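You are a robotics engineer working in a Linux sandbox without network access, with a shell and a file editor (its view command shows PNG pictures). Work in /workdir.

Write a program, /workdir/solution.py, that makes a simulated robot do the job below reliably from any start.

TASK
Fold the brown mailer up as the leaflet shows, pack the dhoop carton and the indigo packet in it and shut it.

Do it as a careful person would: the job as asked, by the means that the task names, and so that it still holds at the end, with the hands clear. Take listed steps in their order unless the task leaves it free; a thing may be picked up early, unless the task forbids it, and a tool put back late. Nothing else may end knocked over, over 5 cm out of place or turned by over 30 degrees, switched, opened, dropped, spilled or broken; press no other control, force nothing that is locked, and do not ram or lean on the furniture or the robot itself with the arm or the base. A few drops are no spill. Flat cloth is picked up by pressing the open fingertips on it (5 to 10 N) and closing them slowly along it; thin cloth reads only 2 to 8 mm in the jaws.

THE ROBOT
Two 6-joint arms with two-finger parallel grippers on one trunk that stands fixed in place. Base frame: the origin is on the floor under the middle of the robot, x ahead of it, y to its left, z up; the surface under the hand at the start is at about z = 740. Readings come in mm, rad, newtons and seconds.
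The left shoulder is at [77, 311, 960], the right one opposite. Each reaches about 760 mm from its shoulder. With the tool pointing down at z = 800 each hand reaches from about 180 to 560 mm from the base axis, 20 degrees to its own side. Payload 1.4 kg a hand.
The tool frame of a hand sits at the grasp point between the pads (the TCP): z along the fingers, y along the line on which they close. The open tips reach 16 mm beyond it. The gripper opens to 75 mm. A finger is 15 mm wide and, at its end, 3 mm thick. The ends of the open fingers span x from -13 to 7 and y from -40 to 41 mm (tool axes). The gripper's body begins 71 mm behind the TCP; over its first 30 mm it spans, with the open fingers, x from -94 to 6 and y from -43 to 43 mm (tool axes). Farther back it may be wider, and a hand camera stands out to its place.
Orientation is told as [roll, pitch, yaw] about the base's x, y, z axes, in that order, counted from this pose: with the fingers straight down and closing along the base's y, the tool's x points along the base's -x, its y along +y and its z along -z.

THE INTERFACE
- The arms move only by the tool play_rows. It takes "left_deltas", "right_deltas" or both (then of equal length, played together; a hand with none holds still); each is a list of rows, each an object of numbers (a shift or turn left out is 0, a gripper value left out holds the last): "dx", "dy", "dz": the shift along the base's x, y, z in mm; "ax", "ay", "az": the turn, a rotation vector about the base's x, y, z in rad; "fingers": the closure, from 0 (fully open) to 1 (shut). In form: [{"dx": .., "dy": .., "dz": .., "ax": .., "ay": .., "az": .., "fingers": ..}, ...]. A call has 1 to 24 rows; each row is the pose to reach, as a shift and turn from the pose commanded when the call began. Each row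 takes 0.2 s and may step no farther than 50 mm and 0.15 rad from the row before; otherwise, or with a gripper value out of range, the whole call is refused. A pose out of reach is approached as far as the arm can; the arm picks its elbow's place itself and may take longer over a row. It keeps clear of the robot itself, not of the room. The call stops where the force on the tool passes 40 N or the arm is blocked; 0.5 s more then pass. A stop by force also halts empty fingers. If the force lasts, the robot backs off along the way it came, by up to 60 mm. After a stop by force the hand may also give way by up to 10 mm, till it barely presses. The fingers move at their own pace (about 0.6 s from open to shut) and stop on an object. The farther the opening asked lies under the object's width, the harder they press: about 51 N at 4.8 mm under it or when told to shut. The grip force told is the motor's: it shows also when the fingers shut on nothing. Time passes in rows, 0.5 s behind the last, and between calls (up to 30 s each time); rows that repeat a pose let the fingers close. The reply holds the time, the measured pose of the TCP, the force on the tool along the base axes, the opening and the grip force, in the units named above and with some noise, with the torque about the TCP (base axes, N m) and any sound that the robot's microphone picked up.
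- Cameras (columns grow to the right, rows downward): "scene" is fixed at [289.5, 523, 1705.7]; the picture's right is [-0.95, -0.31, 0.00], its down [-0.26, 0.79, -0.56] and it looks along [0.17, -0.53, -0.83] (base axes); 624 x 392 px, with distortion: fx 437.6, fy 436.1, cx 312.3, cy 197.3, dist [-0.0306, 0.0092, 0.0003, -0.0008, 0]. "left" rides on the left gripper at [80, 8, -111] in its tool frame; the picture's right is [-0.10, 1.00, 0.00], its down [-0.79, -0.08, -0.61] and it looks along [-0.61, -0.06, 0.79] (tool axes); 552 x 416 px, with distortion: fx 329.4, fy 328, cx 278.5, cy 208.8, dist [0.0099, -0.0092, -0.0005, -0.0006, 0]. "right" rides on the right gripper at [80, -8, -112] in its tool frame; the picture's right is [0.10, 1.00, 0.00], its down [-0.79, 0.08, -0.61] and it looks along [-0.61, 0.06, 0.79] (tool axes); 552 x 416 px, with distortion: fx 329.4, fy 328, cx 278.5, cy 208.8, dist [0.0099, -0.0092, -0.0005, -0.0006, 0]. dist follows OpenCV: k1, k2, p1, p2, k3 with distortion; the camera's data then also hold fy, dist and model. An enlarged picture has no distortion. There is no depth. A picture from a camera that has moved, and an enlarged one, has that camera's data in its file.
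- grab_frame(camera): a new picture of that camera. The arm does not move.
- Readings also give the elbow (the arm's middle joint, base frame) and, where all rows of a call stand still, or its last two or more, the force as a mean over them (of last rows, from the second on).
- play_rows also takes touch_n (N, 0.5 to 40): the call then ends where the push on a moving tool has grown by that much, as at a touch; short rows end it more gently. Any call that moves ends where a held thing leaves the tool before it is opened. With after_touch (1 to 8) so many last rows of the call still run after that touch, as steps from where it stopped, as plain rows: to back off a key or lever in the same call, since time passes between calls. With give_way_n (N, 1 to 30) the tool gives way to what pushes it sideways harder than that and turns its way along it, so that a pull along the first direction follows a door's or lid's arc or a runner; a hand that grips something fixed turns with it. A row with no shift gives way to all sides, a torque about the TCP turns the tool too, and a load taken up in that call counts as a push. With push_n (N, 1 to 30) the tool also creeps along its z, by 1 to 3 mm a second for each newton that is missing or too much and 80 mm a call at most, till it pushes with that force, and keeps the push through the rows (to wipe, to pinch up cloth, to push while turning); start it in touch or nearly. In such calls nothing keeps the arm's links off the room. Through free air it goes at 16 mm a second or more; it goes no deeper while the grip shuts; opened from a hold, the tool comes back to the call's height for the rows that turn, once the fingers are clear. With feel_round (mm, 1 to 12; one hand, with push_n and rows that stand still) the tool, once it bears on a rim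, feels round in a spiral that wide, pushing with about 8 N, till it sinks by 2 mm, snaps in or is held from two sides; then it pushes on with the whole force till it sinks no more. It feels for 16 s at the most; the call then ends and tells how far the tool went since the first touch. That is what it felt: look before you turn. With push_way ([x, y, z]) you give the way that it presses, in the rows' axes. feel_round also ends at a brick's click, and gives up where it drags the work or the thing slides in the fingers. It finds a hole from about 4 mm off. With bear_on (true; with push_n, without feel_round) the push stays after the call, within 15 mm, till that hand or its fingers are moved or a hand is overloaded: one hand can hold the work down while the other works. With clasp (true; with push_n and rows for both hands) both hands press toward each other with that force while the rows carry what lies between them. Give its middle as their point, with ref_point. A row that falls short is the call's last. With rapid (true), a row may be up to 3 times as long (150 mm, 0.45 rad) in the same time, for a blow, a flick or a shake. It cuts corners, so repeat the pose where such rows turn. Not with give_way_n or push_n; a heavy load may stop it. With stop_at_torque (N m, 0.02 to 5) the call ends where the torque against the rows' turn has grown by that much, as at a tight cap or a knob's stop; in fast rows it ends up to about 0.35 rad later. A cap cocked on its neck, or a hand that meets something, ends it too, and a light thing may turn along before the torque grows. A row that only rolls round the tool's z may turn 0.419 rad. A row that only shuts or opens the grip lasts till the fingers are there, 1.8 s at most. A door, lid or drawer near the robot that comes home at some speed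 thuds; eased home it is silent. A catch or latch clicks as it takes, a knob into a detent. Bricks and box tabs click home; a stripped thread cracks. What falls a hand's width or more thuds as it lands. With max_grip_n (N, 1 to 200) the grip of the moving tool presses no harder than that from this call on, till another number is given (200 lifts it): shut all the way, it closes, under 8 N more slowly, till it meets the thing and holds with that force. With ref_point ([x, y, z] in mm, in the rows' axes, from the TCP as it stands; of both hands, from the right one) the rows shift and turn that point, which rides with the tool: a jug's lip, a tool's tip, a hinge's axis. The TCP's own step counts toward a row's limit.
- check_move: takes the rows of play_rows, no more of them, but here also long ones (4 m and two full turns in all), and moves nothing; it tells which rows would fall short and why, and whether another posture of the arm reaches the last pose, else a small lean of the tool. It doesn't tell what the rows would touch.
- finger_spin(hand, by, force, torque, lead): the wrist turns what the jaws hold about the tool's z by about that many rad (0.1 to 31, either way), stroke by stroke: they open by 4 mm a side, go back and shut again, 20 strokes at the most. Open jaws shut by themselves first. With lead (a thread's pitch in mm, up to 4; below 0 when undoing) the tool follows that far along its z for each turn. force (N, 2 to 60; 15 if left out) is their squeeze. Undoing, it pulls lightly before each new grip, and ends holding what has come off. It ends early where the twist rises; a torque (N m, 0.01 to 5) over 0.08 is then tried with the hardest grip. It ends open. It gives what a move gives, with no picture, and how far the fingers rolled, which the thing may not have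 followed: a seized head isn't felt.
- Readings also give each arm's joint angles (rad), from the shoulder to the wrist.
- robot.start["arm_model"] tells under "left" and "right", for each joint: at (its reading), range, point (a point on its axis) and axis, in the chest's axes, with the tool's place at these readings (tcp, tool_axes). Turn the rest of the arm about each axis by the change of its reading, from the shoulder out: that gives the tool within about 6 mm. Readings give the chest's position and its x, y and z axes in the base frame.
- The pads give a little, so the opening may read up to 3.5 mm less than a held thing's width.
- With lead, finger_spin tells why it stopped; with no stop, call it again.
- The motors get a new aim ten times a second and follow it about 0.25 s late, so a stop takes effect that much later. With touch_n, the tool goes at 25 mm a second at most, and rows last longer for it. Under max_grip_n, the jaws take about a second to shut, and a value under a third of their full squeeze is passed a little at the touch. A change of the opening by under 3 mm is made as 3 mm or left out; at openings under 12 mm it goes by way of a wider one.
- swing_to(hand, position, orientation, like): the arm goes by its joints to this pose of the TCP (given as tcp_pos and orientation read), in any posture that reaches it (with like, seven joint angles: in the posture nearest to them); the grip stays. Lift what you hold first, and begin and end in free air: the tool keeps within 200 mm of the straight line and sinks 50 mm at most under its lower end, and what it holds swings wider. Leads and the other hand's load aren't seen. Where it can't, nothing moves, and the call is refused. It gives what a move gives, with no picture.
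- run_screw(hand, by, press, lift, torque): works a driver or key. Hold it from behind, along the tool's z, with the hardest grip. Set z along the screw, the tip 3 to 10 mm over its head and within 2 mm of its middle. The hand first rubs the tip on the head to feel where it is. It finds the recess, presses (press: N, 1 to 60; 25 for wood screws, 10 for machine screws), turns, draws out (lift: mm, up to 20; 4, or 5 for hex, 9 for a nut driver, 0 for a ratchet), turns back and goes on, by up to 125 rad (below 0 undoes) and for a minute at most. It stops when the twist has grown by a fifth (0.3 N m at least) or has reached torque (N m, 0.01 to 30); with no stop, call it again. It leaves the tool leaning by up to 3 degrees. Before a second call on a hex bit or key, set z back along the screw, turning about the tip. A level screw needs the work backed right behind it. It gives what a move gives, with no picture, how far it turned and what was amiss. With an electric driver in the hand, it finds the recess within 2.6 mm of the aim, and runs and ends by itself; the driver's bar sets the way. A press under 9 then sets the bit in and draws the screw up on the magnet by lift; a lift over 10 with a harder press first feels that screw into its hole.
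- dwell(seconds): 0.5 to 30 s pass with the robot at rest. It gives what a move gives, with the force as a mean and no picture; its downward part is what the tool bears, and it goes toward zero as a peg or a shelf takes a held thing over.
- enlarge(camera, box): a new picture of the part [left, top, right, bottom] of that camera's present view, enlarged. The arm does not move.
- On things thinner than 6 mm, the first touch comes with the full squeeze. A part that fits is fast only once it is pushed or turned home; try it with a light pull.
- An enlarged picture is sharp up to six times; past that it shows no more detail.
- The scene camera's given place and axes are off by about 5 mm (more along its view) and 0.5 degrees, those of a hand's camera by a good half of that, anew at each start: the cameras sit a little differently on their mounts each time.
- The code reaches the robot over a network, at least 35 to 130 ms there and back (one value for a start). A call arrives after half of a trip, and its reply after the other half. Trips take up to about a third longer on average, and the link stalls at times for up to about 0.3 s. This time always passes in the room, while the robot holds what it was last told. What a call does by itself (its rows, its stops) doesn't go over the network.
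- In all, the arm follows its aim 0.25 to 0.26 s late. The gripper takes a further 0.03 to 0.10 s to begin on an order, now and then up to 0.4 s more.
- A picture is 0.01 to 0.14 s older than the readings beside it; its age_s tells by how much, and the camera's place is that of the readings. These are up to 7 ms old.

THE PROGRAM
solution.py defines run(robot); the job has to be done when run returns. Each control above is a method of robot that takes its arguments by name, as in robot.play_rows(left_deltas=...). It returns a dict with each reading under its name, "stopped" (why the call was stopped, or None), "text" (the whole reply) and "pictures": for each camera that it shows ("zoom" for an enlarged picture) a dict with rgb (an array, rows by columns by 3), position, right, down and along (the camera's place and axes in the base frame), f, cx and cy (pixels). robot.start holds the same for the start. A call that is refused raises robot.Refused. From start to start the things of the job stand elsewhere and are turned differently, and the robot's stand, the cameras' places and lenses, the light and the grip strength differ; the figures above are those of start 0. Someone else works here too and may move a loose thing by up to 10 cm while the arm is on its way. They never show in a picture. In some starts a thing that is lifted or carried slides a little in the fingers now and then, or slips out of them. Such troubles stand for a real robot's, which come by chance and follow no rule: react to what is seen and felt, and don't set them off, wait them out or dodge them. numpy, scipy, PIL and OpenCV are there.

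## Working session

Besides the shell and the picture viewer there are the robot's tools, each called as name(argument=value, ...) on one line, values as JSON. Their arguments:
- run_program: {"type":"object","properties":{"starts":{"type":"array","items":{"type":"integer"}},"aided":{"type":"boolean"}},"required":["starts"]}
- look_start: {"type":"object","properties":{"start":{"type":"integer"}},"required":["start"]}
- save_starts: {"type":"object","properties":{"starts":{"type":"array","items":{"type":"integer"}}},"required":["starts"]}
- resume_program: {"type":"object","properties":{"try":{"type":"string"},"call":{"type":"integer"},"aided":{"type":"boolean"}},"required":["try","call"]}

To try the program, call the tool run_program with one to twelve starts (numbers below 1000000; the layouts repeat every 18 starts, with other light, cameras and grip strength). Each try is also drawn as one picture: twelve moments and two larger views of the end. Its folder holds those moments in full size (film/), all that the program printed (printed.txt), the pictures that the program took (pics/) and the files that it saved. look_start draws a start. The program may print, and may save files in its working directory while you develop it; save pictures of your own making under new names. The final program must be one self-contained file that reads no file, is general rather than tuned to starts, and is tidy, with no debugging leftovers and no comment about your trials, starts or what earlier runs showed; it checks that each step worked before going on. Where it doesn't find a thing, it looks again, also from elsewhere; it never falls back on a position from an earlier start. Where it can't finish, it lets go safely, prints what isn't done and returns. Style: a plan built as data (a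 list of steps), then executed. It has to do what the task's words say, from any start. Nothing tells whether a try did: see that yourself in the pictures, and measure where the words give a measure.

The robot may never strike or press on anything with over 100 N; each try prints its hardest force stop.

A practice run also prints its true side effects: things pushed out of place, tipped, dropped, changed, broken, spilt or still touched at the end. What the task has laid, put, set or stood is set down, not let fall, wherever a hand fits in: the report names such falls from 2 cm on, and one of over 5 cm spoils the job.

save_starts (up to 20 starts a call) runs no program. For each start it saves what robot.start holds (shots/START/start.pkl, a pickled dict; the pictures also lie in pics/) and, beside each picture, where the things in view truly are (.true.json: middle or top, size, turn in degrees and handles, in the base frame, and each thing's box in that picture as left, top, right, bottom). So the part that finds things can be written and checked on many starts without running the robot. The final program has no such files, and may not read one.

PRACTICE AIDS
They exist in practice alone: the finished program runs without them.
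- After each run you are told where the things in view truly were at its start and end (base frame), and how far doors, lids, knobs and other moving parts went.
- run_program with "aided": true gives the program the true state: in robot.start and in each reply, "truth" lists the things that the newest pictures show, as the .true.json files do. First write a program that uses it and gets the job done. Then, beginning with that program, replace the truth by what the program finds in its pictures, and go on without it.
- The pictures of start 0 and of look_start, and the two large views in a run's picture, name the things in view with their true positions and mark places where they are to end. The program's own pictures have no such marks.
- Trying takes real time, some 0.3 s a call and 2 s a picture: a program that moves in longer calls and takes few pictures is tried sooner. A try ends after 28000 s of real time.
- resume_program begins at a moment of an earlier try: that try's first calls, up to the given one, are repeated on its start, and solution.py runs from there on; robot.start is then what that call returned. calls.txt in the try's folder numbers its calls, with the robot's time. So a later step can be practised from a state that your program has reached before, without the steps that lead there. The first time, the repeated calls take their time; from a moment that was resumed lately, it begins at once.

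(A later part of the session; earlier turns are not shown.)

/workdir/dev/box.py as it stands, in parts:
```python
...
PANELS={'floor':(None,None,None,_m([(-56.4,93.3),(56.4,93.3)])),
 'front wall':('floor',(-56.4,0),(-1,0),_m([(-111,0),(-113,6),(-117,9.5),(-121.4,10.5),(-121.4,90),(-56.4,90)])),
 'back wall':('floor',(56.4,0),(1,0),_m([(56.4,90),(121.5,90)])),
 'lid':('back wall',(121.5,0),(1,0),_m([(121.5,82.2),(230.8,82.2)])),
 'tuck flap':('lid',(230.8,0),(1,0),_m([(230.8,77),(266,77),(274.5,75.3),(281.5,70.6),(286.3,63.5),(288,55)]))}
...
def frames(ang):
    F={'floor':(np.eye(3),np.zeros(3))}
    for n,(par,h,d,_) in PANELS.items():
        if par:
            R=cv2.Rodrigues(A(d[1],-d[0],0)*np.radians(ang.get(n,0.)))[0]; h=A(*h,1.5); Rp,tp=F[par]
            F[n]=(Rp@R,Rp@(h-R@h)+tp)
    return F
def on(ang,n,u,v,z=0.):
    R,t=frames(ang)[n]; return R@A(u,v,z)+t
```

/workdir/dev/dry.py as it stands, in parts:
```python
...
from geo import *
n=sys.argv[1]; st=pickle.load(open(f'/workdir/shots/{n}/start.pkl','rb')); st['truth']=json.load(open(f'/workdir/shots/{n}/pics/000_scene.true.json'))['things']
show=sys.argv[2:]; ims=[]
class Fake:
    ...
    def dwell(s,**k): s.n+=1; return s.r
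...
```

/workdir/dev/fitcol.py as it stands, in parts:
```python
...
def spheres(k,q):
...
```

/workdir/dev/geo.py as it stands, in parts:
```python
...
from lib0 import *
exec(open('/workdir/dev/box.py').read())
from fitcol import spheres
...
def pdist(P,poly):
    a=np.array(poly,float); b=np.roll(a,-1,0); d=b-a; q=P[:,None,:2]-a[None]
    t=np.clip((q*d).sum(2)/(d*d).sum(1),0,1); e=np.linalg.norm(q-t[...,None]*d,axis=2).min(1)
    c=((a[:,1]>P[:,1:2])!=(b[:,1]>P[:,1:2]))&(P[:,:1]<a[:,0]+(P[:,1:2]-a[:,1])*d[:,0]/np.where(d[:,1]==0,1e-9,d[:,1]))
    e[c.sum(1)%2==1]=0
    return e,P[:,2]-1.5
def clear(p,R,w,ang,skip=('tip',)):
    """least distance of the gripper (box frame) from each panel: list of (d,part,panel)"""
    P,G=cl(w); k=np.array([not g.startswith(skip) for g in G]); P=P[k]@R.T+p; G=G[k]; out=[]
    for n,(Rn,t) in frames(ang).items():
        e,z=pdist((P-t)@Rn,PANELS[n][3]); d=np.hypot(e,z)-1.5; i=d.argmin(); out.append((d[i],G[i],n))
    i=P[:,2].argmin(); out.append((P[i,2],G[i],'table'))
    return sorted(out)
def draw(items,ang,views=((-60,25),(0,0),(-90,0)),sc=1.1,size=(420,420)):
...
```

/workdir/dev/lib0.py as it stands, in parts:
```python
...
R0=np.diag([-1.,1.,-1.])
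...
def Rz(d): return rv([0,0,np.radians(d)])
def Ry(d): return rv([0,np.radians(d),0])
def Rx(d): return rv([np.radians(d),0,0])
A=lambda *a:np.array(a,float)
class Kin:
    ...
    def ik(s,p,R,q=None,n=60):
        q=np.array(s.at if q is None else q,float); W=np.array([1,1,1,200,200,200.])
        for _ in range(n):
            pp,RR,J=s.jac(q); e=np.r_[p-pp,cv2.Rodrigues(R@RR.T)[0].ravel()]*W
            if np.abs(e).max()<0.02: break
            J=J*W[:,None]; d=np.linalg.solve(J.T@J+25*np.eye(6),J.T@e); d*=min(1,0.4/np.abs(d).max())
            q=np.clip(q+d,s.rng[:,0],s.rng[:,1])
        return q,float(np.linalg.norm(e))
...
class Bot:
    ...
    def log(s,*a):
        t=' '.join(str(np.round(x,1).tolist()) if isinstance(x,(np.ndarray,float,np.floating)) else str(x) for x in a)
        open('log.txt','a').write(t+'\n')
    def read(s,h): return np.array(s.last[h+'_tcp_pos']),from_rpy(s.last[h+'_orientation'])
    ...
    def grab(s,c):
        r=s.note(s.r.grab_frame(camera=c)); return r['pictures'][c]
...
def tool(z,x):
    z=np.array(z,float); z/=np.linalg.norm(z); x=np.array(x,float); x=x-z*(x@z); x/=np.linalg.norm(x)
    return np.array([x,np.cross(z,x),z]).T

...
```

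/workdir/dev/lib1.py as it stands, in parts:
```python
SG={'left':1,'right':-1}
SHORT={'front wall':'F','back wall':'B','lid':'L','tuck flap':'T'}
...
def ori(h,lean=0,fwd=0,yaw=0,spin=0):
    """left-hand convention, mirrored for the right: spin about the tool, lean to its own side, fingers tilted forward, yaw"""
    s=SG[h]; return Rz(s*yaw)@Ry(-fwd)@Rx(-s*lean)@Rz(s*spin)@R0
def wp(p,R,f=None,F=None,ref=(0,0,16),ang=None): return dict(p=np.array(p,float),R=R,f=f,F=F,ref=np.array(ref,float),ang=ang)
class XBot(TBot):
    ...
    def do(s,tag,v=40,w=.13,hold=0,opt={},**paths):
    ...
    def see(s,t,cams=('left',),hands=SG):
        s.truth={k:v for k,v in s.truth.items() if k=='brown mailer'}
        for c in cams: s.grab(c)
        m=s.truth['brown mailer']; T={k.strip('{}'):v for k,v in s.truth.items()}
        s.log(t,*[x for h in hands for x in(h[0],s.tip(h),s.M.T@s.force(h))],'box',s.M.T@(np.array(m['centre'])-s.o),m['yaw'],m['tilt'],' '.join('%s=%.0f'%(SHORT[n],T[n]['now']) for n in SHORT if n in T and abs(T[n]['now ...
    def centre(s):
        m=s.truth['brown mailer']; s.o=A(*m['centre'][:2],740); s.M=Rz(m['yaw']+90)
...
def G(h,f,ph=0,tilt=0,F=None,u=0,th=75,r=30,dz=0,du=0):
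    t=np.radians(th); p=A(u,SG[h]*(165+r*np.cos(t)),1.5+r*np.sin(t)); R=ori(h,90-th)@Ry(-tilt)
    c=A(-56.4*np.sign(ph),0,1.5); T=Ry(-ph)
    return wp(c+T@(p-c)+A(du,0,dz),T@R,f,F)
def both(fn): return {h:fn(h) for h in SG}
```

View /workdir/start0/pics/000_scene.png

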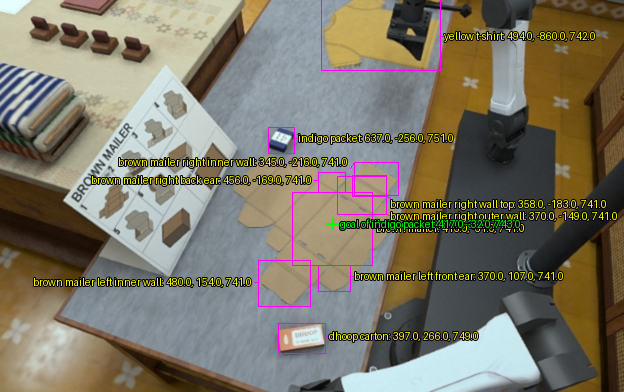

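```bash
cd /workdir
python3 - <<'E'
s=open('dev/box.py').read()
s=s.replace("    F={'floor':(np.eye(3),np.zeros(3))}\n","    R=cv2.Rodrigues(A(0,np.radians(ang.get('pitch',0.)),0))[0]; c=A(56.4,0,1.5)\n    F={'floor':(R,c-R@c+A(ang.get('du',0),ang.get('dv',0),ang.get('dz',0)))}\n")
open('dev/box.py','w').write(s)
E
cat >> dev/lib1.py <<'E'
LONG={v:k for k,v in SHORT.items()}
def ang_(b,**k):
    a=dict(b.ang); a.update({LONG.get(n,n):x for n,x in k.items()}); return a
def FG(a,panel,u,v,d,xs,f,F=None,back=0,roll=0,ref=(0,0,0),lift=0):
    """face grip: tool z along d, tool x toward xs, both in the flat blank's axes; roll about tool x"""
    R,t=frames(a)[LONG.get(panel,panel)]; T=R@tool((*d,0),(*xs,0))@Rx(roll)
    return wp(R@A(u,v,1.5+lift)+t-back*T[:,2],T,f,F,ref,a)
def sc(d): return np.sin(np.radians(d)),np.cos(np.radians(d))
def IW(a,h,f,tilt=0,F=None,back=0,r=30,u=0,roll=0):
    s,c=sc(tilt); return FG(a,h+' inner wall',u,SG[h]*(165.1+r),(s,-c*SG[h]),(-1,0),f,F,back,roll)
E
cat > dev/e15.py <<'E'
def run(robot):
    b=XBot(robot,5,(392,33),-84,{'left inner wall':75,'right inner wall':75}); a=lambda **k:ang_(b,**k); T=45
    b.do('o',**both(lambda h:[G(h,.6),IW(a(),h,.6,T,r=40)]),hold=1)
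    b.do('o',**both(lambda h:[IW(a(),h,1,T,r=40)]))
    b.o=A(392,0,740); b.M=Rz(0)
    b.do('m',**both(lambda h:[IW(a(),h,1,T,r=40)]),v=15)
    P=lambda p,**k:a(pitch=p,B=p,du=-1.45*p,**k)
    b.do('u',**both(lambda h:[IW(P(p),h,1,T,(0,0,-3.5),r=40) for p in np.linspace(0,84,9)]),hold=1); b.see('up',('left','scene'))
    Q=lambda p,**k:a(pitch=p,B=max(p,38),du=-10,**k)
    b.do('u',**both(lambda h:[IW(P(70),h,1,T,(0,0,-2),r=40),IW(Q(50),h,1,T,(0,0,-1),r=40)]),hold=1); b.see('50',('scene',))
    b.do('o',left=[IW(a(),'left',.4,T,r=40)],hold=1)
    FW=lambda a,f,F=None,back=0,r=48,**k:FG(a,'F',-56.4-r,40,(1,0),(0,1),f,F,back,**k)
    b.do('f',left=[IW(a(li=40),'left',.4,T,r=40,back=0) if 0 else IW(a(),'left',.4,T,r=40,back=90),FW(a(li=38),.3,back=70),FW(a(li=38),.3)],hold=1); b.see('at front',('left','scene'))
    b.do('g',left=[FW(a(),1)])
    S=[Q(p,F=f) for p,f in((50,0),(37,20),(25,42),(12,65),(0,88),(0,105),(0,125))]
    b.do('h',left=[FW(s,1,(0,0,-2.5)) for s in S],right=[IW(s,'right',1,T,(0,0,-2),r=40) for s in S],hold=1); b.see('125',('right','scene'))
    def K(th,w,tilt,Fz=0,r=36):
        s=a(F=th); R=Ry(-tilt)@Rz(-90)@R0
        return wp(on(s,'front wall',-56.4-r,40,0),R,1-w/75,(0,0,-Fz),(0,-np.sign(R[0,1])*(w/2+1),16),s)
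    b.do('k',left=[K(125,3,-35,2),K(127,20,-20,3),K(130,38,-5,3),K(145,42,0,3),K(160,42,0,3),K(176,42,0,5)],hold=2,v=10); b.see('flat',('right','scene'))
    b.do('l',left=[K(150,42,0),K(120,42,0),K(95,42,0),FW(a(F=88),.3,back=70)],hold=1,v=20); b.see('rel',('left','scene'))
E
./mk e15 u8 f2 h6 k5
```

```text
IK left 69.6 [-38.9, 40.0, 40.8] [38.1, 79.9, 28.3, 88.0, 69.3, -57.3]
IK left 105.9 [-47.0, 40.0, 31.8] [37.8, 85.2, 15.0, 88.0, 69.4, -57.5]
  o0 l fing+/left inner wall -1 | r fing+/right inner wall -1
  m0 l fing+/left inner wall -1 | r fing+/right inner wall -1
  u0 l fing+/left inner wall -1 | r fing+/right inner wall -1
  u1 l fing+/left inner wall -1 | r fing+/right inner wall -1
  u2 l fing+/left inner wall -1 | r fing+/right inner wall -1
  u3 l fing+/left inner wall -1 | r fing+/right inner wall -1
  u4 l fing+/left inner wall -1 | r fing+/right inner wall -1
  u5 l fing+/left inner wall -1 | r fing+/right inner wall -1
  u6 l fing+/left inner wall -1 | r fing+/right inner wall -1
  u7 l fing+/left inner wall -1 | r fing+/right inner wall -1
  u8 l fing+/left inner wall -1 | r fing+/right inner wall -1
  u0 l fing+/left inner wall -1 | r fing+/right inner wall -1
  u1 l fing+/left inner wall -1 | r fing+/right inner wall -1
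  o0 r fing+/right inner wall -1
  f0 r fing+/right inner wall -1
  f1 r fing+/right inner wall -1
  f2 r fing+/right inner wall -1
  g0 l fing+/front wall -1 | r fing+/right inner wall -1
  h0 l fing+/front wall -1 | r fing+/right inner wall -1
  h1 l fing+/front wall -1 | r fing+/right inner wall -1
  h2 l fing+/front wall -1 | r fing+/right inner wall -1
  h3 l fing+/front wall -1 | r fing+/right inner wall -1
  h4 l fing+/front wall -1 | r fing+/right inner wall -1
  h5 l fing+/front wall -1 | r fing+/right inner wall -1
  h6 l fing+/front wall -1 | r fing+/right inner wall -1
call 14 h6 arms 88 ik 0 body 52 lim 2 (7, 7) lj4
  k0 l fing-/front wall -0 | r fing+/right inner wall -1
  k1 r fing+/right inner wall -1
  k2 r fing+/right inner wall -1
  k3 r fing+/right inner wall -1
  k4 r fing+/right inner wall -1
  k5 r fing+/right inner wall -1
call 17 k5 arms 90 ik 0 body 52 lim 2 (3, 3) lj4
  l0 r fing+/right inner wall -1
  l1 r fing+/right inner wall -1
  l2 l fing-/front wall 0 | r fing+/right inner wall -1
  l3 r fing+/right inner wall -1
calls 22
```

```bash
cd /workdir; python3 - <<'E'
s=open('dev/geo.py').read()
s=s.replace("e,z=pdist((P-t)@Rn,PANELS[n][3]); d=np.hypot(e,z)-1.5; i=d.argmin()","e,z=pdist((P-t)@Rn,PANELS[n][3]); d=np.hypot(e,z)-1.5\n        if w<5 and abs(Rn[:,2]@R[:,1])>.95 and abs((p-t)@Rn[:,2]-1.5)<3: d[np.char.startswith(G,'fing')]=99\n        i=d.argmin()")
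open('dev/geo.py','w').write(s)
E
cat > dev/scan.py <<'E'
import sys; sys.path.insert(0,'/workdir/dev')
from geo import *
st=pickle.load(open('/workdir/shots/5/start.pkl','rb')); K={h:Kin(st['arm_model'][h],A(0,0,960.2)) for h in('left','right')}
def margin(p,R,h='left'):
    k=K[h]; best=-99
    az=np.arctan2(p[1]-(300 if h=='left' else -300),p[0]-60)
    for q0 in([az,1.2,1,.8,0,0],[az,1.2,1,0,0,0]):
        q,e=k.ik(np.array(p,float),R,np.clip(q0,k.rng[:,0],k.rng[:,1]))
        if e<1:
            a,r,g=spheres(k,q); d=np.stack([a[:,0]-164,np.maximum(a[:,2]-862,781-a[:,2])],1); sh=(np.linalg.norm(np.maximum(d,0),axis=1)+np.minimum(d.max(1),0)-r).min()
            return min(np.degrees(np.minimum(q-k.rng[:,0],k.rng[:,1]-q)).min(),sh)
    return best
E
cat > /tmp/s.py <<'E'
exec(open('/workdir/dev/scan.py').read())
for y in(0,40,70,120):
  for x in(260,300,340,380):
    out=[]
    for lean in(-20,0,25,45):
        ok=[t for t in range(-66,72,3) if margin((x,y,785),Ry(-t)@Rx(-lean)@Rz(-90)@R0)>5]
        out.append('%d:%s'%(lean,(min(ok),max(ok)) if ok else '-'))
    print(x,y,*out)
E
python3 /tmp/s.py
```

```text
260 0 -20:(-15, 33) 0:(-36, 33) 25:(-57, 27) 45:(-66, 27)
300 0 -20:(-9, 45) 0:(-30, 45) 25:(-51, 45) 45:(-66, 45)
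340 0 -20:(-3, 69) 0:(-24, 54) 25:(-42, 54) 45:(-60, 54)
380 0 -20:(3, 69) 0:(-15, 69) 25:(-36, 63) 45:(-51, 60)
260 40 -20:(-24, 33) 0:(-42, 33) 25:(-57, 27) 45:(-66, 27)
300 40 -20:(-18, 45) 0:(-36, 45) 25:(-51, 45) 45:(-63, 45)
340 40 -20:(-12, 69) 0:(-27, 54) 25:(-45, 54) 45:(-57, 51)
380 40 -20:(-6, 69) 0:(-21, 69) 25:(-36, 60) 45:(-51, 54)
260 70 -20:(-30, 33) 0:(-45, 33) 25:(-57, 27) 45:(-66, 27)
300 70 -20:(-24, 45) 0:(-36, 45) 25:(-51, 45) 45:(-63, 45)
340 70 -20:(-18, 69) 0:(-30, 54) 25:(-45, 54) 45:(-54, 48)
380 70 -20:(-12, 69) 0:(-24, 66) 25:(-36, 60) 45:(-48, 54)
260 120 -20:(-30, 33) 0:(-48, 33) 25:(-57, 27) 45:(-66, 18)
300 120 -20:(-27, 45) 0:(-42, 45) 25:(-51, 45) 45:(-60, 33)
340 120 -20:(-24, 69) 0:(-27, 54) 25:(-45, 54) 45:(-51, 45)
380 120 -20:(-18, 69) 0:(-27, 66) 25:(-30, 57) 45:(-45, 51)
```

```bash
cd /workdir; sed -i "s/40,(1,0),(0,1),f/45,(.866,-.5),(0,1),f/; s/R=Ry(-tilt)@Rz(-90)@R0/R=Ry(-tilt)@Rx(-30)@Rz(-90)@R0/; s/-56.4-r,40,0)/-56.4-r,40,0)/" dev/e15.py; ./mk e15 u8 f2 h6 k5
```

```text
  l2 l fing-/front wall -0
calls 22
```

View /tmp/a.png

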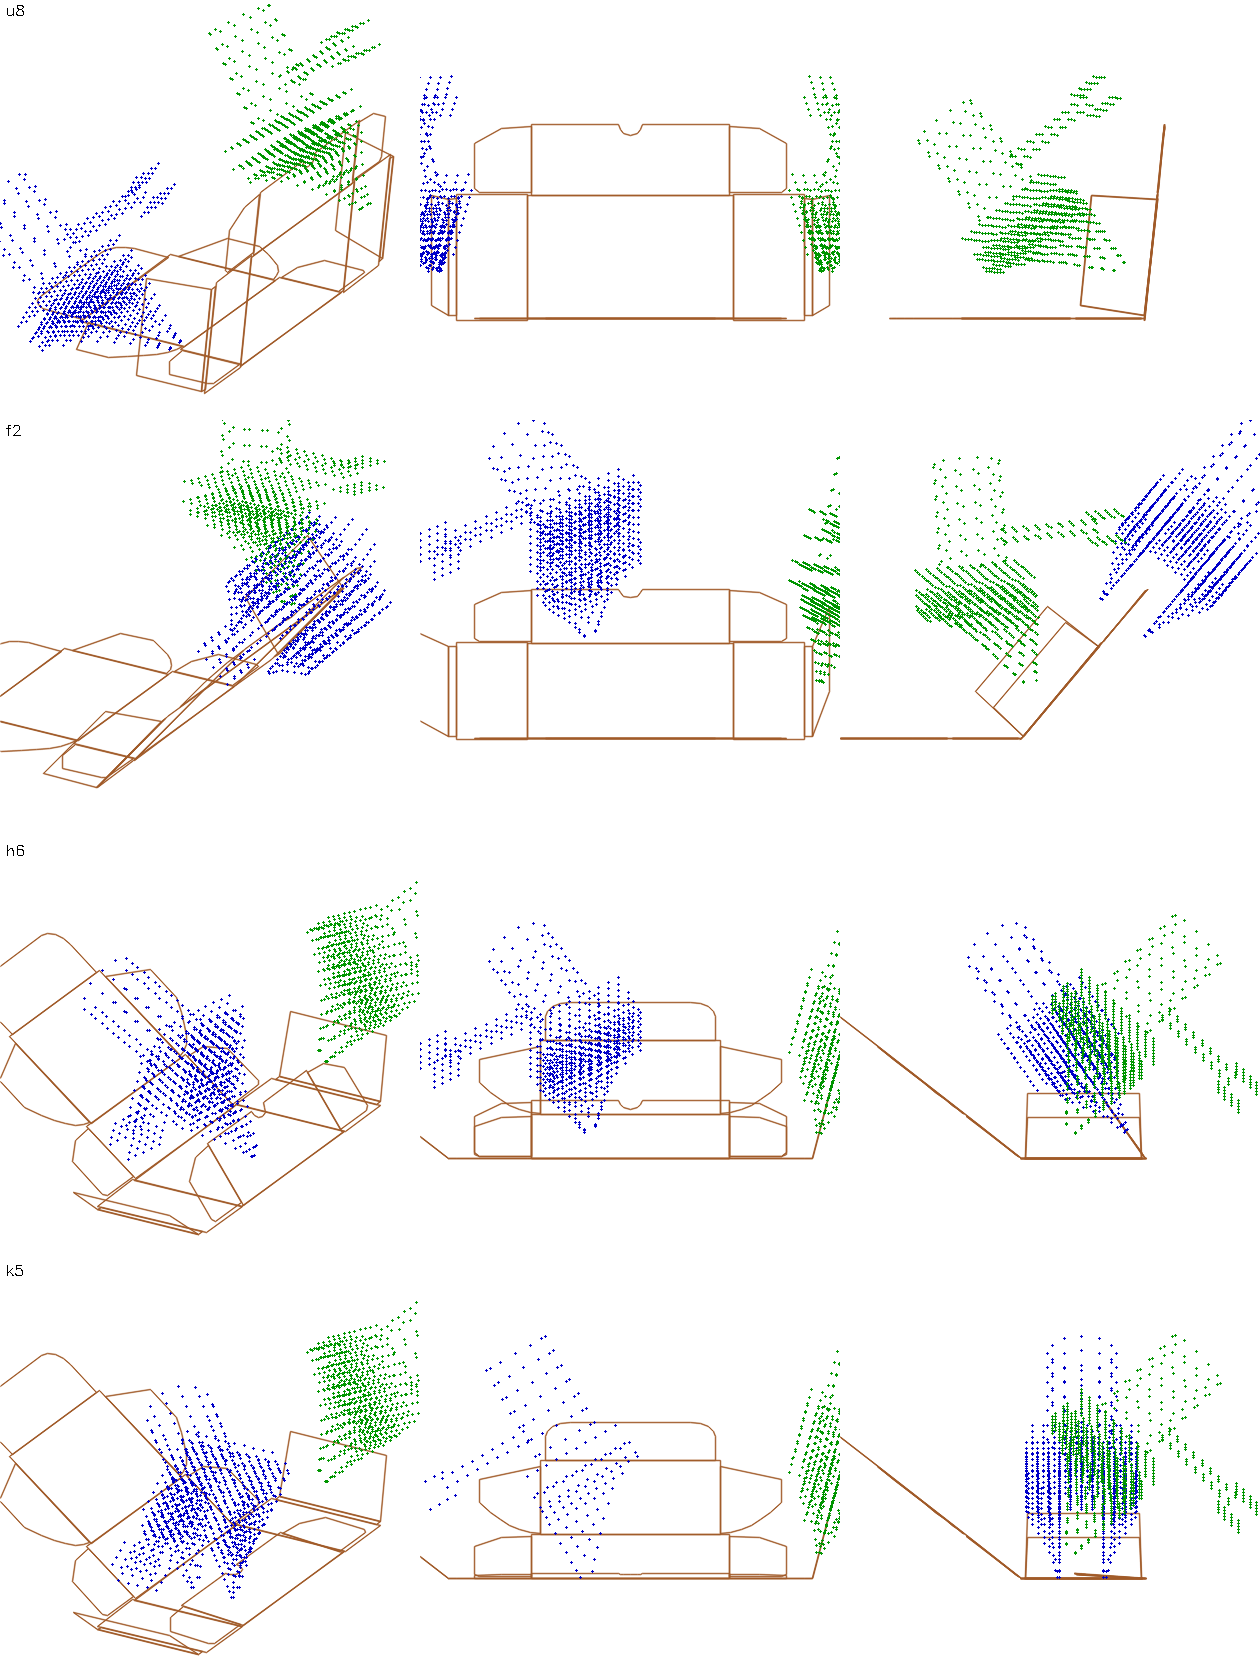

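resume_program(try="runs/022_start5", call=29, aided=true)

```text
start 5: the program ran to its end; ended at 78 s after 22 calls; force stops 0; side effects: order box right inner is still touched; picture: runs/025_start5/film.png
truly, at the start (base frame, mm): brown mailer middle [393.0, 37.0, 741.0], turned -84.0 degrees; dhoop carton middle [391.0, 367.0, 749.0], turned 173.0 degrees; brown mailer inside top [397.0, 37.0, 743.0], turned -84.0 degrees; indigo packet middle [427.0, -303.0, 751.0], turned -109.0 degrees; brown mailer left wall top middle [376.0, 198.0, 741.0], turned to 0.0 degrees (shut 90.0, open 0.0); brown mailer left inner wall middle [373.0, 233.0, 741.0], turned to 0.0 degrees (shut 90.0, open 0.0); brown mailer left outer wall middle [380.0, 162.0, 741.0], turned to -0.0 degrees (shut 90.0, open 0.0); brown mailer left front ear middle [294.0, 142.0, 741.0], turned to -0.0 degrees (shut 90.0, open 0.0); brown mailer right front ear middle [317.0, -86.0, 741.0], turned to -0.0 degrees (shut 90.0, open 0.0); brown mailer left back ear middle [468.0, 160.0, 741.0], turned to 0.0 degrees (shut 90.0, open 0.0); brown mailer front wall middle [304.0, 28.0, 741.0], turned to 0.0 degrees (shut 90.0, open 0.0); brown mailer right outer wall middle [406.0, -88.0, 741.0], turned to -0.0 degrees (shut 90.0, open 0.0); brown mailer right wall top middle [409.0, -124.0, 741.0], turned to 0.0 degrees (shut 90.0, open 0.0); brown mailer right inner wall middle [413.0, -159.0, 741.0], turned to 0.0 degrees (shut 90.0, open 0.0); brown mailer back wall middle [481.0, 46.0, 741.0], turned to -0.0 degrees (shut 90.0, open 0.0); brown mailer left lid wing middle [558.0, 161.0, 741.0], turned to 0.0 degrees (shut 90.0, open 0.0)
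truly, at the end (base frame, mm): brown mailer middle [384.0, -6.0, 742.0], turned -93.0 degrees; dhoop carton middle [391.0, 367.0, 749.0], turned 173.0 degrees; brown mailer inside top [388.0, -6.0, 744.0], turned -93.0 degrees; indigo packet middle [423.0, -267.0, 751.0], turned -110.0 degrees; brown mailer right inner wall middle [376.0, -179.0, 777.0], turned to 68.4 degrees (shut 90.0, open 0.0); brown mailer right wall top middle [377.0, -168.0, 746.0], turned to 4.0 degrees (shut 90.0, open 0.0); brown mailer right outer wall middle [378.0, -132.0, 744.0], turned to 2.3 degrees (shut 90.0, open 0.0); brown mailer left front ear middle [320.0, 112.0, 770.0], turned to 0.0 degrees (shut 90.0, open 0.0); brown mailer right back ear middle [462.0, -125.0, 758.0], turned to 0.6 degrees (shut 90.0, open 0.0); brown mailer right front ear middle [309.0, -118.0, 771.0], turned to 1.0 degrees (shut 90.0, open 0.0); brown mailer front wall middle [314.0, -3.0, 771.0], turned to 63.6 degrees (shut 90.0, open 0.0); brown mailer left outer wall middle [390.0, 120.0, 742.0], turned to 0.3 degrees (shut 90.0, open 0.0); brown mailer left inner wall middle [393.0, 180.0, 766.0], turned to 47.5 degrees (shut 90.0, open 0.0); brown mailer left wall top middle [392.0, 155.0, 742.0], turned to 1.0 degrees (shut 90.0, open 0.0); brown mailer right lid wing middle [539.0, -120.0, 804.0], turned to 0.6 degrees (shut 90.0, open 0.0); brown mailer left back ear middle [473.0, 105.0, 757.0], turned to 0.7 degrees (shut 90.0, open 0.0)
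truly, parts that move: brown mailer left wall top turns from 90 (shut) to 0 (open) degrees: 0 at the start, 0 to 5 on the way, 1 at the end; brown mailer left inner wall turns from 90 (shut) to 0 (open) degrees: 0 at the start, 0 to 71.3 on the way, 47.5 at the end; brown mailer left outer wall turns from 90 (shut) to 0 (open) degrees: -0 at the start, -0.3 to 3.4 on the way, 0.3 at the end; brown mailer left front ear turns from 90 (shut) to 0 (open) degrees: -0 at the start, -0 to -0 on the way, 0 at the end; brown mailer right front ear turns from 90 (shut) to 0 (open) degrees: -0 at the start, -0.1 to 1 on the way, 1 at the end; brown mailer left back ear turns from 90 (shut) to 0 (open) degrees: 0 at the start, 0 to 0.7 on the way, 0.7 at the end; brown mailer front wall turns from 90 (shut) to 0 (open) degrees: 0 at the start, -0.4 to 124.3 on the way, 63.6 at the end; brown mailer right outer wall turns from 90 (shut) to 0 (open) degrees: -0 at the start, -5.1 to 3.1 on the way, 2.3 at the end
```

```bash
cd /workdir; ./lg
```

```text
/workdir/runs/025_start5
up l [-22.2, 175.3, 52.7] [-1.6, 0.1, 1.2] r [-22.1, -175.4, 57.6] [-8.9, -0.3, 3.0] box [-56.0, -1.0, 58.0] -90.0 80 B=79 L=1 lt=4 li=71 rfe=1 ro=-5 rt=4 ri=74
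50 l [38.3, 173.7, 65.9] [-1.3, 0.2, -0.9] r [39.2, -174.0, 69.2] [0.7, 0.6, 0.2] box [0.0, -2.0, 49.0] -90.0 50 lo=3 lt=4 li=67 rfe=1 ro=3 rt=4 ri=68
at front l [-56.1, 45.3, 126.2] [-1.2, -0.5, 0.1] r [39.3, -174.9, 69.1] [0.4, 0.3, -0.7] box [-1.0, -2.0, 48.0] -90.0 50 B=48 L=2 li=48 rfe=1 ro=3 rt=4 ri=67
125 l [-48.1, 45.1, 36.3] [-5.2, -0.1, -0.1] r [-7.1, -176.4, 41.7] [1.6, 0.3, 0.9] box [-12.0, -5.0, 3.0] -93.0 2 F=124 B=32 lt=1 li=48 rt=4 ri=70
flat l [-57.4, 46.1, 10.4] [-7.4, 2.3, 11.0] r [-2.1, -178.2, 44.8] [2.0, 0.4, -0.2] box [-2.0, -7.0, 2.0] -94.0 1 F=96 B=32 lt=1 li=48 ro=2 rt=4 ri=68
rel l [-68.1, 76.6, 110.9] [0.9, -1.3, 0.3] r [-4.1, -177.6, 43.5] [0.1, 1.3, 0.7] box [-8.0, -6.0, 2.0] -93.0 0 F=64 lt=1 li=48 rfe=1 ro=2 rt=4 ri=68
51 77.8 s grab_frame
```

```bash
cd /workdir; cat runs/025_start5/calls.txt | cut -c1-50 | sed -n 30,52p | tr '\n' ';'; cat > dev/e16.py <<'E'
def run(robot):
    b=XBot(robot,5,(392,0),-90,{'left inner wall':48,'right inner wall':75,'pitch':50,'back wall':50,'du':-10}); a=lambda **k:ang_(b,**k); T=45; LE=40
    Q=lambda p,**k:a(pitch=p,B=max(p,33),du=-10-(50-p)*.5,**k); s_,c_=sc(LE)
    FW=lambda a,f,F=None,back=0,r=55,**k:FG(a,'F',-56.4-r,45,(c_,-s_),(0,1),f,F,back,**k)
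    b.do('f',left=[FW(a(),.3)],hold=1)
    b.do('g',left=[FW(a(),1)]); b.see('grip',('scene',))
    S=[Q(p,F=f) for p,f in((50,0),(37,20),(25,42),(12,65),(0,88))]
    b.do('h',left=[FW(s,1,(0,0,-2.5)) for s in S],right=[IW(s,'right',1,T,(0,0,-2),r=40) for s in S],hold=1); b.see('88',('scene',))
    b.do('i',left=[FW(a(F=f),1,(0,0,-2.5)) for f in(105,125,145)],hold=1); b.see('145',('scene',))
    def K(th,w,tilt,Fn=0,Fz=0,r=46):
        s=a(F=th); R=Ry(-tilt)@Rx(-LE)@Rz(-90)@R0; n=frames(s)['front wall'][0][:,2]
        return wp(on(s,'front wall',-56.4-r,35,0),R,1-w/75,Fn*n+A(0,0,-Fz),(0,-np.sign(R[0,1])*(w/2+1),16),s)
    b.do('k',left=[K(145,3,-55,2,2),K(146,16,-42,3,2),K(147,27,-25,3.5,2)],hold=1,v=10); b.see('fork',('scene',))
    b.do('k',left=[K(155,30,-8,3.5,2),K(165,30,0,3.5,2),K(177,30,0,4,3)],hold=2,v=10); b.see('flat',('scene',))
    b.do('l',left=[K(150,30,0,2),K(120,30,0,1),K(95,30,0),FW(a(F=88),.3,back=70)],hold=1,v=20); b.see('rel',('left','scene'))
E
sed -i 's/^n=sys.argv\[1\]; st=/n=sys.argv[1]; st=/' dev/dry.py; ./mk e16 i2 k2
```

```text
30 51.5 s play_rows;31 52.5 s play_rows;32 53.7 s play_rows;33 58.0 s play_rows;34 58.3 s grab_frame;35 58.4 s grab_frame;36 60.2 s play_rows;37 60.3 s grab_frame;38 61.8 s play_rows;39 67.0 s play_rows;40 67.1 s grab_frame;41 67.2 s grab_frame;42 68.2 s play_rows;43 72.0 s play_rows;44 72.1 s grab_frame;45 72.2 s grab_frame;46 75.0 s play_rows;47 75.1 s grab_frame;48 75.2 s grab_frame;49 77.6 s play_rows;50 77.7 s grab_frame;51 77.8 s grab_frame;  i2 l cam/left inner wall -1
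  k0 l cam/left inner wall -1
  k1 l fing-/front wall 2, cam/left inner wall 3
  l2 l fing-/front wall 0
calls 14
```

```bash
cd /workdir; sed -i 's/LE=40/LE=36/; s/-56.4-r,45,/-56.4-r,32,/; s/-56.4-r,35,0/-56.4-r,23,0/' dev/e16.py; ./mk e16 i2 k2
```

```text
IK left 4.5 [-46.3, 32.0, 33.0] [26.3, 76.0, 50.8, 88.0, 34.9, -63.6]
IK left 13.4 [-54.6, 23.0, 29.1] [26.0, 77.1, 48.2, 88.0, 35.0, -64.0]
call 6 i2 arms 148 ik 0 body 27 lim 3 (2, 3) lj4
  k1 l fing-/front wall 3
  l2 l fing-/front wall 1
calls 14
```

resume_program(try="runs/025_start5", call=41, aided=true)

```text
start 5: the program ran to its end; ended at 83 s after 14 calls; force stops 0; side effects: order box right inner is still touched; picture: runs/026_start5/film.png
truly, at the start (base frame, mm): brown mailer middle [393.0, 37.0, 741.0], turned -84.0 degrees; dhoop carton middle [391.0, 367.0, 749.0], turned 173.0 degrees; brown mailer inside top [397.0, 37.0, 743.0], turned -84.0 degrees; indigo packet middle [427.0, -303.0, 751.0], turned -109.0 degrees; brown mailer left wall top middle [376.0, 198.0, 741.0], turned to 0.0 degrees (shut 90.0, open 0.0); brown mailer left inner wall middle [373.0, 233.0, 741.0], turned to 0.0 degrees (shut 90.0, open 0.0); brown mailer left outer wall middle [380.0, 162.0, 741.0], turned to -0.0 degrees (shut 90.0, open 0.0); brown mailer left front ear middle [294.0, 142.0, 741.0], turned to -0.0 degrees (shut 90.0, open 0.0); brown mailer right front ear middle [317.0, -86.0, 741.0], turned to -0.0 degrees (shut 90.0, open 0.0); brown mailer left back ear middle [468.0, 160.0, 741.0], turned to 0.0 degrees (shut 90.0, open 0.0); brown mailer front wall middle [304.0, 28.0, 741.0], turned to 0.0 degrees (shut 90.0, open 0.0); brown mailer right outer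 wall middle [406.0, -88.0, 741.0], turned to -0.0 degrees (shut 90.0, open 0.0); brown mailer right wall top middle [409.0, -124.0, 741.0], turned to 0.0 degrees (shut 90.0, open 0.0); brown mailer right inner wall middle [413.0, -159.0, 741.0], turned to 0.0 degrees (shut 90.0, open 0.0); brown mailer back wall middle [481.0, 46.0, 741.0], turned to -0.0 degrees (shut 90.0, open 0.0); brown mailer left lid wing middle [558.0, 161.0, 741.0], turned to 0.0 degrees (shut 90.0, open 0.0)
truly, at the end (base frame, mm): brown mailer middle [361.0, -9.0, 742.0], turned -93.0 degrees; dhoop carton middle [391.0, 367.0, 749.0], turned 173.0 degrees; brown mailer inside top [365.0, -9.0, 743.0], turned -93.0 degrees; indigo packet middle [423.0, -267.0, 751.0], turned -110.0 degrees; brown mailer right inner wall middle [351.0, -182.0, 774.0], turned to 70.5 degrees (shut 90.0, open 0.0); brown mailer right wall top middle [352.0, -170.0, 743.0], turned to 4.0 degrees (shut 90.0, open 0.0); brown mailer right outer wall middle [354.0, -134.0, 742.0], turned to 0.6 degrees (shut 90.0, open 0.0); brown mailer left front ear middle [304.0, 110.0, 772.0], turned to -1.0 degrees (shut 90.0, open 0.0); brown mailer right front ear middle [291.0, -120.0, 772.0], turned to -1.4 degrees (shut 90.0, open 0.0); brown mailer right back ear middle [439.0, -128.0, 756.0], turned to 0.6 degrees (shut 90.0, open 0.0); brown mailer front wall middle [298.0, -5.0, 773.0], turned to 78.5 degrees (shut 90.0, open 0.0); brown mailer left outer wall middle [367.0, 117.0, 742.0], turned to 0.0 degrees (shut 90.0, open 0.0); brown mailer left wall top middle [369.0, 153.0, 742.0], turned to 1.1 degrees (shut 90.0, open 0.0); brown mailer left inner wall middle [370.0, 177.0, 766.0], turned to 47.6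 degrees (shut 90.0, open 0.0); brown mailer right lid wing middle [521.0, -123.0, 793.0], turned to 0.6 degrees (shut 90.0, open 0.0); brown mailer left back ear middle [451.0, 102.0, 756.0], turned to 0.7 degrees (shut 90.0, open 0.0)
truly, parts that move: brown mailer left wall top turns from 90 (shut) to 0 (open) degrees: 0 at the start, 0 to 5 on the way, 1.1 at the end; brown mailer left inner wall turns from 90 (shut) to 0 (open) degrees: 0 at the start, 0 to 71.3 on the way, 47.6 at the end; brown mailer left outer wall turns from 90 (shut) to 0 (open) degrees: -0 at the start, -0.3 to 3.4 on the way, 0 at the end; brown mailer left front ear turns from 90 (shut) to 0 (open) degrees: -0 at the start, -6.9 to -0 on the way, -1 at the end; brown mailer right front ear turns from 90 (shut) to 0 (open) degrees: -0 at the start, -7.2 to 0.8 on the way, -1.4 at the end; brown mailer left back ear turns from 90 (shut) to 0 (open) degrees: 0 at the start, 0 to 0.7 on the way, 0.7 at the end; brown mailer front wall turns from 90 (shut) to 0 (open) degrees: 0 at the start, -0.4 to 140.7 on the way, 78.5 at the end; brown mailer right outer wall turns from 90 (shut) to 0 (open) degrees: -0 at the start, -5.1 to 3.1 on the way, 0.6 at the end
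```

```bash
cd /workdir; ./lg
```

```text
/workdir/runs/026_start5
grip l [-61.0, 30.5, 128.8] [0.9, -1.1, -0.2] r [38.4, -171.6, 53.6] [0.8, 0.2, -0.2] box [3.0, -2.0, 51.0] -91.0 50 B=47 lt=1 li=48 rfe=1 ro=2 rt=4 ri=69
88 l [-101.0, 35.5, 49.7] [-3.6, 1.2, 0.2] r [-33.8, -173.1, 40.2] [0.4, 1.2, 3.1] box [-42.0, 1.0, 7.0] -92.0 1 F=88 B=32 lt=1 li=48 rfe=1 ro=-2 rt=4 ri=72
IK left 4.5 [-46.3, 32.0, 33.0] [26.3, 76.0, 50.8, 88.0, 34.9, -63.6]
145 l [-51.9, 29.8, 29.8] [-6.6, -0.3, 3.5] r [-29.1, -179.8, 40.9] [2.9, 0.4, 1.8] box [-27.0, -7.0, 2.0] -95.0 0 F=141 B=26 lfe=-7 lt=1 li=48 rfe=-7 ro=1 rt=4 ri=69
IK left 13.4 [-54.6, 23.0, 29.1] [26.0, 77.1, 48.2, 88.0, 35.0, -64.0]
fork l [-58.8, 21.8, 25.6] [-0.5, -1.9, 3.6] r [-28.1, -180.9, 41.0] [1.6, 0.7, 1.0] box [-23.0, -9.0, 2.0] -96.0 0 F=134 B=24 lt=1 li=48 rfe=-2 ro=1 rt=4 ri=69
flat l [-60.3, 20.6, 21.9] [-3.0, 3.2, 17.3] r [-28.0, -181.0, 41.1] [2.1, 0.6, 0.9] box [-23.0, -9.0, 2.0] -95.0 0 F=139 B=24 lfe=-6 lt=1 li=48 rfe=-6 ro=1 rt=4 ri=69
rel l [-93.5, 70.3, 111.5] [1.3, -1.6, -0.8] r [-28.7, -180.4, 41.1] [1.6, -0.2, 1.1] box [-31.0, -9.0, 2.0] -93.0 0 F=78 lfe=-1 lt=1 li=48 rfe=-1 rt=4 ri=70
55 82.7 s grab_frame
```

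```bash
cd /workdir
sed -n 42,47p runs/026_start5/calls.txt | cut -c1-50 | tr '\n' ';'; cat > dev/e17.py <<'E'
def run(robot):
    b=XBot(robot,5,(392,0),-90,{'left inner wall':48,'right inner wall':75,'front wall':88,'back wall':33,'du':-38}); a=lambda **k:ang_(b,**k); T=45; LE=36; s_,c_=sc(LE)
    FW=lambda f,g=1,F=(0,0,-2.5),back=0,r=53,**k:FG(a(F=f),'F',-56.4-r,32,(c_,-s_),(0,1),g,F,back,**k)
    def F(): b.grab('scene'); return [round(t['now'],1) for n,t in b.truth.items() if 'front wall' in n]
    def test(tag,angles,wait=0,rest=62):
        b.do('i',left=[FW(f) for f in angles],hold=1); m=F()
        if wait: b.r.dwell(seconds=wait)
        b.do('i',left=[FW(85),FW(rest+5)]); b.do('i',left=[FW(rest+5,.4,None)],hold=2); b.log(tag,m,F(),b.last['clock'])
        b.do('i',left=[FW(rest+5,1,None)])
    test('first',[100,115]); test('again',[85,100,115]); test('hold30',[85,100,115],30,66); test('small cyc',[85,100,115]+[100,115]*6,0,68)
    test('big cyc',[85,100,115]+[100,85,70,55,70,85,100,115]*3,0,72); test('hold30',[85,100,115],30,72)
E
./mk e17
```

```text
42 68.2 s play_rows;43 69.4 s play_rows;44 69.5 s grab_frame;45 72.1 s play_rows;46 72.2 s grab_frame;47 74.8 s play_rows;call 27 i26 arms 95 ik 0 body -3 lim 17 (7, 3) lj3
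call 28 i26 arms 98 ik 0 body -3 lim 17 (8, 3) lj3
calls 41
```

```bash
cd /workdir; sed -i 's/\[100,85,70,55,70,85,100,115\]/[100,85,70,62,70,85,100,115]/' dev/e17.py; ./mk e17
```

```text
calls 41
```

resume_program(try="runs/026_start5", call=46, aided=true)

```text
start 5: the program ran to its end; ended at 188 s after 41 calls; force stops 0; side effects: order box front is still touched; order box right inner is still touched; picture: runs/027_start5/film.png
truly, at the start (base frame, mm): brown mailer middle [393.0, 37.0, 741.0], turned -84.0 degrees; dhoop carton middle [391.0, 367.0, 749.0], turned 173.0 degrees; brown mailer inside top [397.0, 37.0, 743.0], turned -84.0 degrees; indigo packet middle [427.0, -303.0, 751.0], turned -109.0 degrees; brown mailer left wall top middle [376.0, 198.0, 741.0], turned to 0.0 degrees (shut 90.0, open 0.0); brown mailer left inner wall middle [373.0, 233.0, 741.0], turned to 0.0 degrees (shut 90.0, open 0.0); brown mailer left outer wall middle [380.0, 162.0, 741.0], turned to -0.0 degrees (shut 90.0, open 0.0); brown mailer left front ear middle [294.0, 142.0, 741.0], turned to -0.0 degrees (shut 90.0, open 0.0); brown mailer right front ear middle [317.0, -86.0, 741.0], turned to -0.0 degrees (shut 90.0, open 0.0); brown mailer left back ear middle [468.0, 160.0, 741.0], turned to 0.0 degrees (shut 90.0, open 0.0); brown mailer front wall middle [304.0, 28.0, 741.0], turned to 0.0 degrees (shut 90.0, open 0.0); brown mailer right outer wall middle [406.0, -88.0, 741.0], turned to -0.0 degrees (shut 90.0, open 0.0); brown mailer right wall top middle [409.0, -124.0, 741.0], turned to 0.0 degrees (shut 90.0, open 0.0); brown mailer right inner wall middle [413.0, -159.0, 741.0], turned to 0.0 degrees (shut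 90.0, open 0.0); brown mailer back wall middle [481.0, 46.0, 741.0], turned to -0.0 degrees (shut 90.0, open 0.0); brown mailer left lid wing middle [558.0, 161.0, 741.0], turned to 0.0 degrees (shut 90.0, open 0.0)
truly, at the end (base frame, mm): brown mailer middle [353.0, -6.0, 742.0], turned -92.0 degrees; dhoop carton middle [391.0, 367.0, 749.0], turned 173.0 degrees; brown mailer inside top [357.0, -6.0, 743.0], turned -92.0 degrees; indigo packet middle [423.0, -267.0, 751.0], turned -110.0 degrees; brown mailer right inner wall middle [348.0, -179.0, 773.0], turned to 71.3 degrees (shut 90.0, open 0.0); brown mailer right wall top middle [348.0, -168.0, 742.0], turned to 3.9 degrees (shut 90.0, open 0.0); brown mailer front wall middle [290.0, -4.0, 773.0], turned to 78.5 degrees (shut 90.0, open 0.0); brown mailer right outer wall middle [349.0, -132.0, 742.0], turned to 0.2 degrees (shut 90.0, open 0.0); brown mailer left front ear middle [293.0, 111.0, 772.0], turned to 0.0 degrees (shut 90.0, open 0.0); brown mailer right front ear middle [287.0, -119.0, 772.0], turned to 0.4 degrees (shut 90.0, open 0.0); brown mailer right back ear middle [432.0, -123.0, 758.0], turned to 0.6 degrees (shut 90.0, open 0.0); brown mailer left outer wall middle [356.0, 120.0, 742.0], turned to 0.2 degrees (shut 90.0, open 0.0); brown mailer left wall top middle [357.0, 156.0, 742.0], turned to 1.1 degrees (shut 90.0, open 0.0); brown mailer back wall middle [437.0, -8.0, 759.0], turned to 31.4 degrees (shut 90.0, open 0.0); brown mailer left inner wall middle [358.0, 180.0, 766.0], turned to 47.7 degrees (shut 90.0, open 0.0); brown mailer right lid wing middle [508.0, -116.0, 805.0], turned to 0.6 degrees (shut 90.0, open 0.0)
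truly, parts that move: brown mailer left wall top turns from 90 (shut) to 0 (open) degrees: 0 at the start, 0 to 1.2 on the way, 1.1 at the end; brown mailer left inner wall turns from 90 (shut) to 0 (open) degrees: 0 at the start, 0 to 48.2 on the way, 47.7 at the end; brown mailer left outer wall turns from 90 (shut) to 0 (open) degrees: -0 at the start, -0 to 0.6 on the way, 0.2 at the end; brown mailer left front ear turns from 90 (shut) to 0 (open) degrees: -0 at the start, -0 to -0 on the way, 0 at the end; brown mailer right front ear turns from 90 (shut) to 0 (open) degrees: -0 at the start, -0 to 0.8 on the way, 0.4 at the end; brown mailer left back ear turns from 90 (shut) to 0 (open) degrees: 0 at the start, 0 to 0.7 on the way, 0.6 at the end; brown mailer front wall turns from 90 (shut) to 0 (open) degrees: 0 at the start, -0.4 to 116.5 on the way, 78.5 at the end; brown mailer right outer wall turns from 90 (shut) to 0 (open) degrees: -0 at the start, -2.2 to 2.6 on the way, 0.2 at the end
```

```bash
cd /workdir; ./lg
```

```text
/workdir/runs/027_start5
first [115.6] [58.1] 77.1
again [116.3] [61.4] 84.2
hold30 [116.5] [68.6] 121.2
small cyc [116.0] [68.6] 133.2
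big cyc [115.7] [68.6] 150.3
hold30 [116.1] [68.6] 187.3
87 188.4 s play_rows
```

```bash
cd /workdir
cat > dev/e18.py <<'E'
def run(robot):
    b=XBot(robot,5,(361,-9),-93,{'left inner wall':48,'right inner wall':71,'front wall':78,'back wall':32}); a=lambda **k:ang_(b,**k)
    b.do('x',right=[IW(a(),'right',.6,45,r=40),IW(a(),'right',.6,10,r=32)],hold=1); b.do('x',right=[IW(a(),'right',1,10,r=32)]); b.do('x',right=[IW(a(),'right',1,10,(0,0,-6),r=32)])
    s_,c_=sc(55)
    W=lambda th,ps,f=1,F=None,back=0:FG(a(B=th,L=ps-th),'lw',183,104,(-c_,-s_),(-1,0),f,F,back)
    b.do('w',left=[wp((20,200,200),ori('left',30,0,0,-30),.1),W(32,32,.1,back=80),W(32,32,.1)],hold=1); b.see('at wing',('left','scene'))
    b.do('g',left=[W(34,34)])
    b.do('s',left=[W(t,t,1,(0,0,-z)) for t,z in((50,0),(70,0),(90,1),(105,1.5),(120,2))],hold=1); b.see('120',('scene',))
    b.do('t',left=[W(t,p,1,(0,0,-z)) for t,p,z in((132,124,3),(140,120,6),(141,100,7),(141,85,7),(141,72,7))],hold=1,v=15); b.see('140',('scene',))
    b.r.dwell(seconds=12)
    b.do('u',left=[W(t,p,1,(0,0,-z)) for t,p,z in((120,62,3),(100,52,1),(82,45,0))],hold=1)
    b.do('v',left=[W(82,45,.1),W(82,45,.1),W(82,45,.1,back=80)],hold=1); b.see('rel',('left','scene'))
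    if not b.dry: b.centre()
    b.ang.update({'back wall':80,'lid':-38})
    s2,c2=sc(35)
    BE=lambda e,f=1,back=0,w=84,F=None:FG(a(B=w,lbe=e),'lbe',56.4+47,126,(-c2,-s2),(0,1),f,F,back)
    b.do('a',left=[BE(0,.55,70,80),BE(0,.55,0,80)],hold=1); b.see('at be',('scene',))
    b.do('a',left=[BE(0)])
    b.do('b',left=[BE(e) for e in(20,40,60,80,100,120,142)],hold=1); b.see('be',('scene',)); b.r.dwell(seconds=12)
    b.do('c',left=[BE(115),BE(88)]); b.do('c',left=[BE(88,.6),BE(88,.6),BE(88,.6,70)],hold=1); b.see('rel',('left','scene'))
    FE=lambda e,f=1,back=0,w=84,F=None:FG(a(F=w,lfe=e),'lfe',-56.4-48,126,(1,0),(0,-1),f,F,back)
    b.do('d',left=[FE(0,.55,70,80),FE(0,.55,0,80)],hold=1); b.see('at fe',('scene',))
    b.do('d',left=[FE(0)])
    b.do('e',left=[FE(e) for e in(20,40,60,80,100,120,142)],hold=1); b.see('fe',('scene',)); b.r.dwell(seconds=12)
    b.do('f',left=[FE(115),FE(88)]); b.do('f',left=[FE(88,.6),FE(88,.6),FE(88,.6,70)],hold=1); b.see('rel',('left','scene'))
E
./mk e18 t4 b6 e6
```

```text
IK left 173.6 [202.7, 169.5, 92.9] [3.9, 90.6, 2.0, 88.0, 32.5, -83.8]
IK left 137.3 [163.8, 104.0, 68.6] [10.4, 94.3, 2.0, 88.0, 28.1, -76.7]
IK left 131.7 [161.4, 104.0, 72.3] [10.5, 93.8, 2.0, 88.0, 28.3, -76.7]
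IK left 83.1 [137.8, 104.0, 98.5] [11.2, 89.3, 2.0, 88.0, 30.1, -75.6]
IK left 278.4 [99.7, 104.0, 120.5] [12.4, 118.0, 2.0, 88.0, 32.4, -76.8]
  a1 l fing+/left lid wing -1
  a0 l fing+/left lid wing -1
  b0 l fing+/left lid wing 4
call 28 d1 arms 162 ik 14 body 63 lim 0 (8, 3) lj2
call 30 d0 arms 191 ik 0 body 63 lim 3 (5, 0) lj6
calls 37
```

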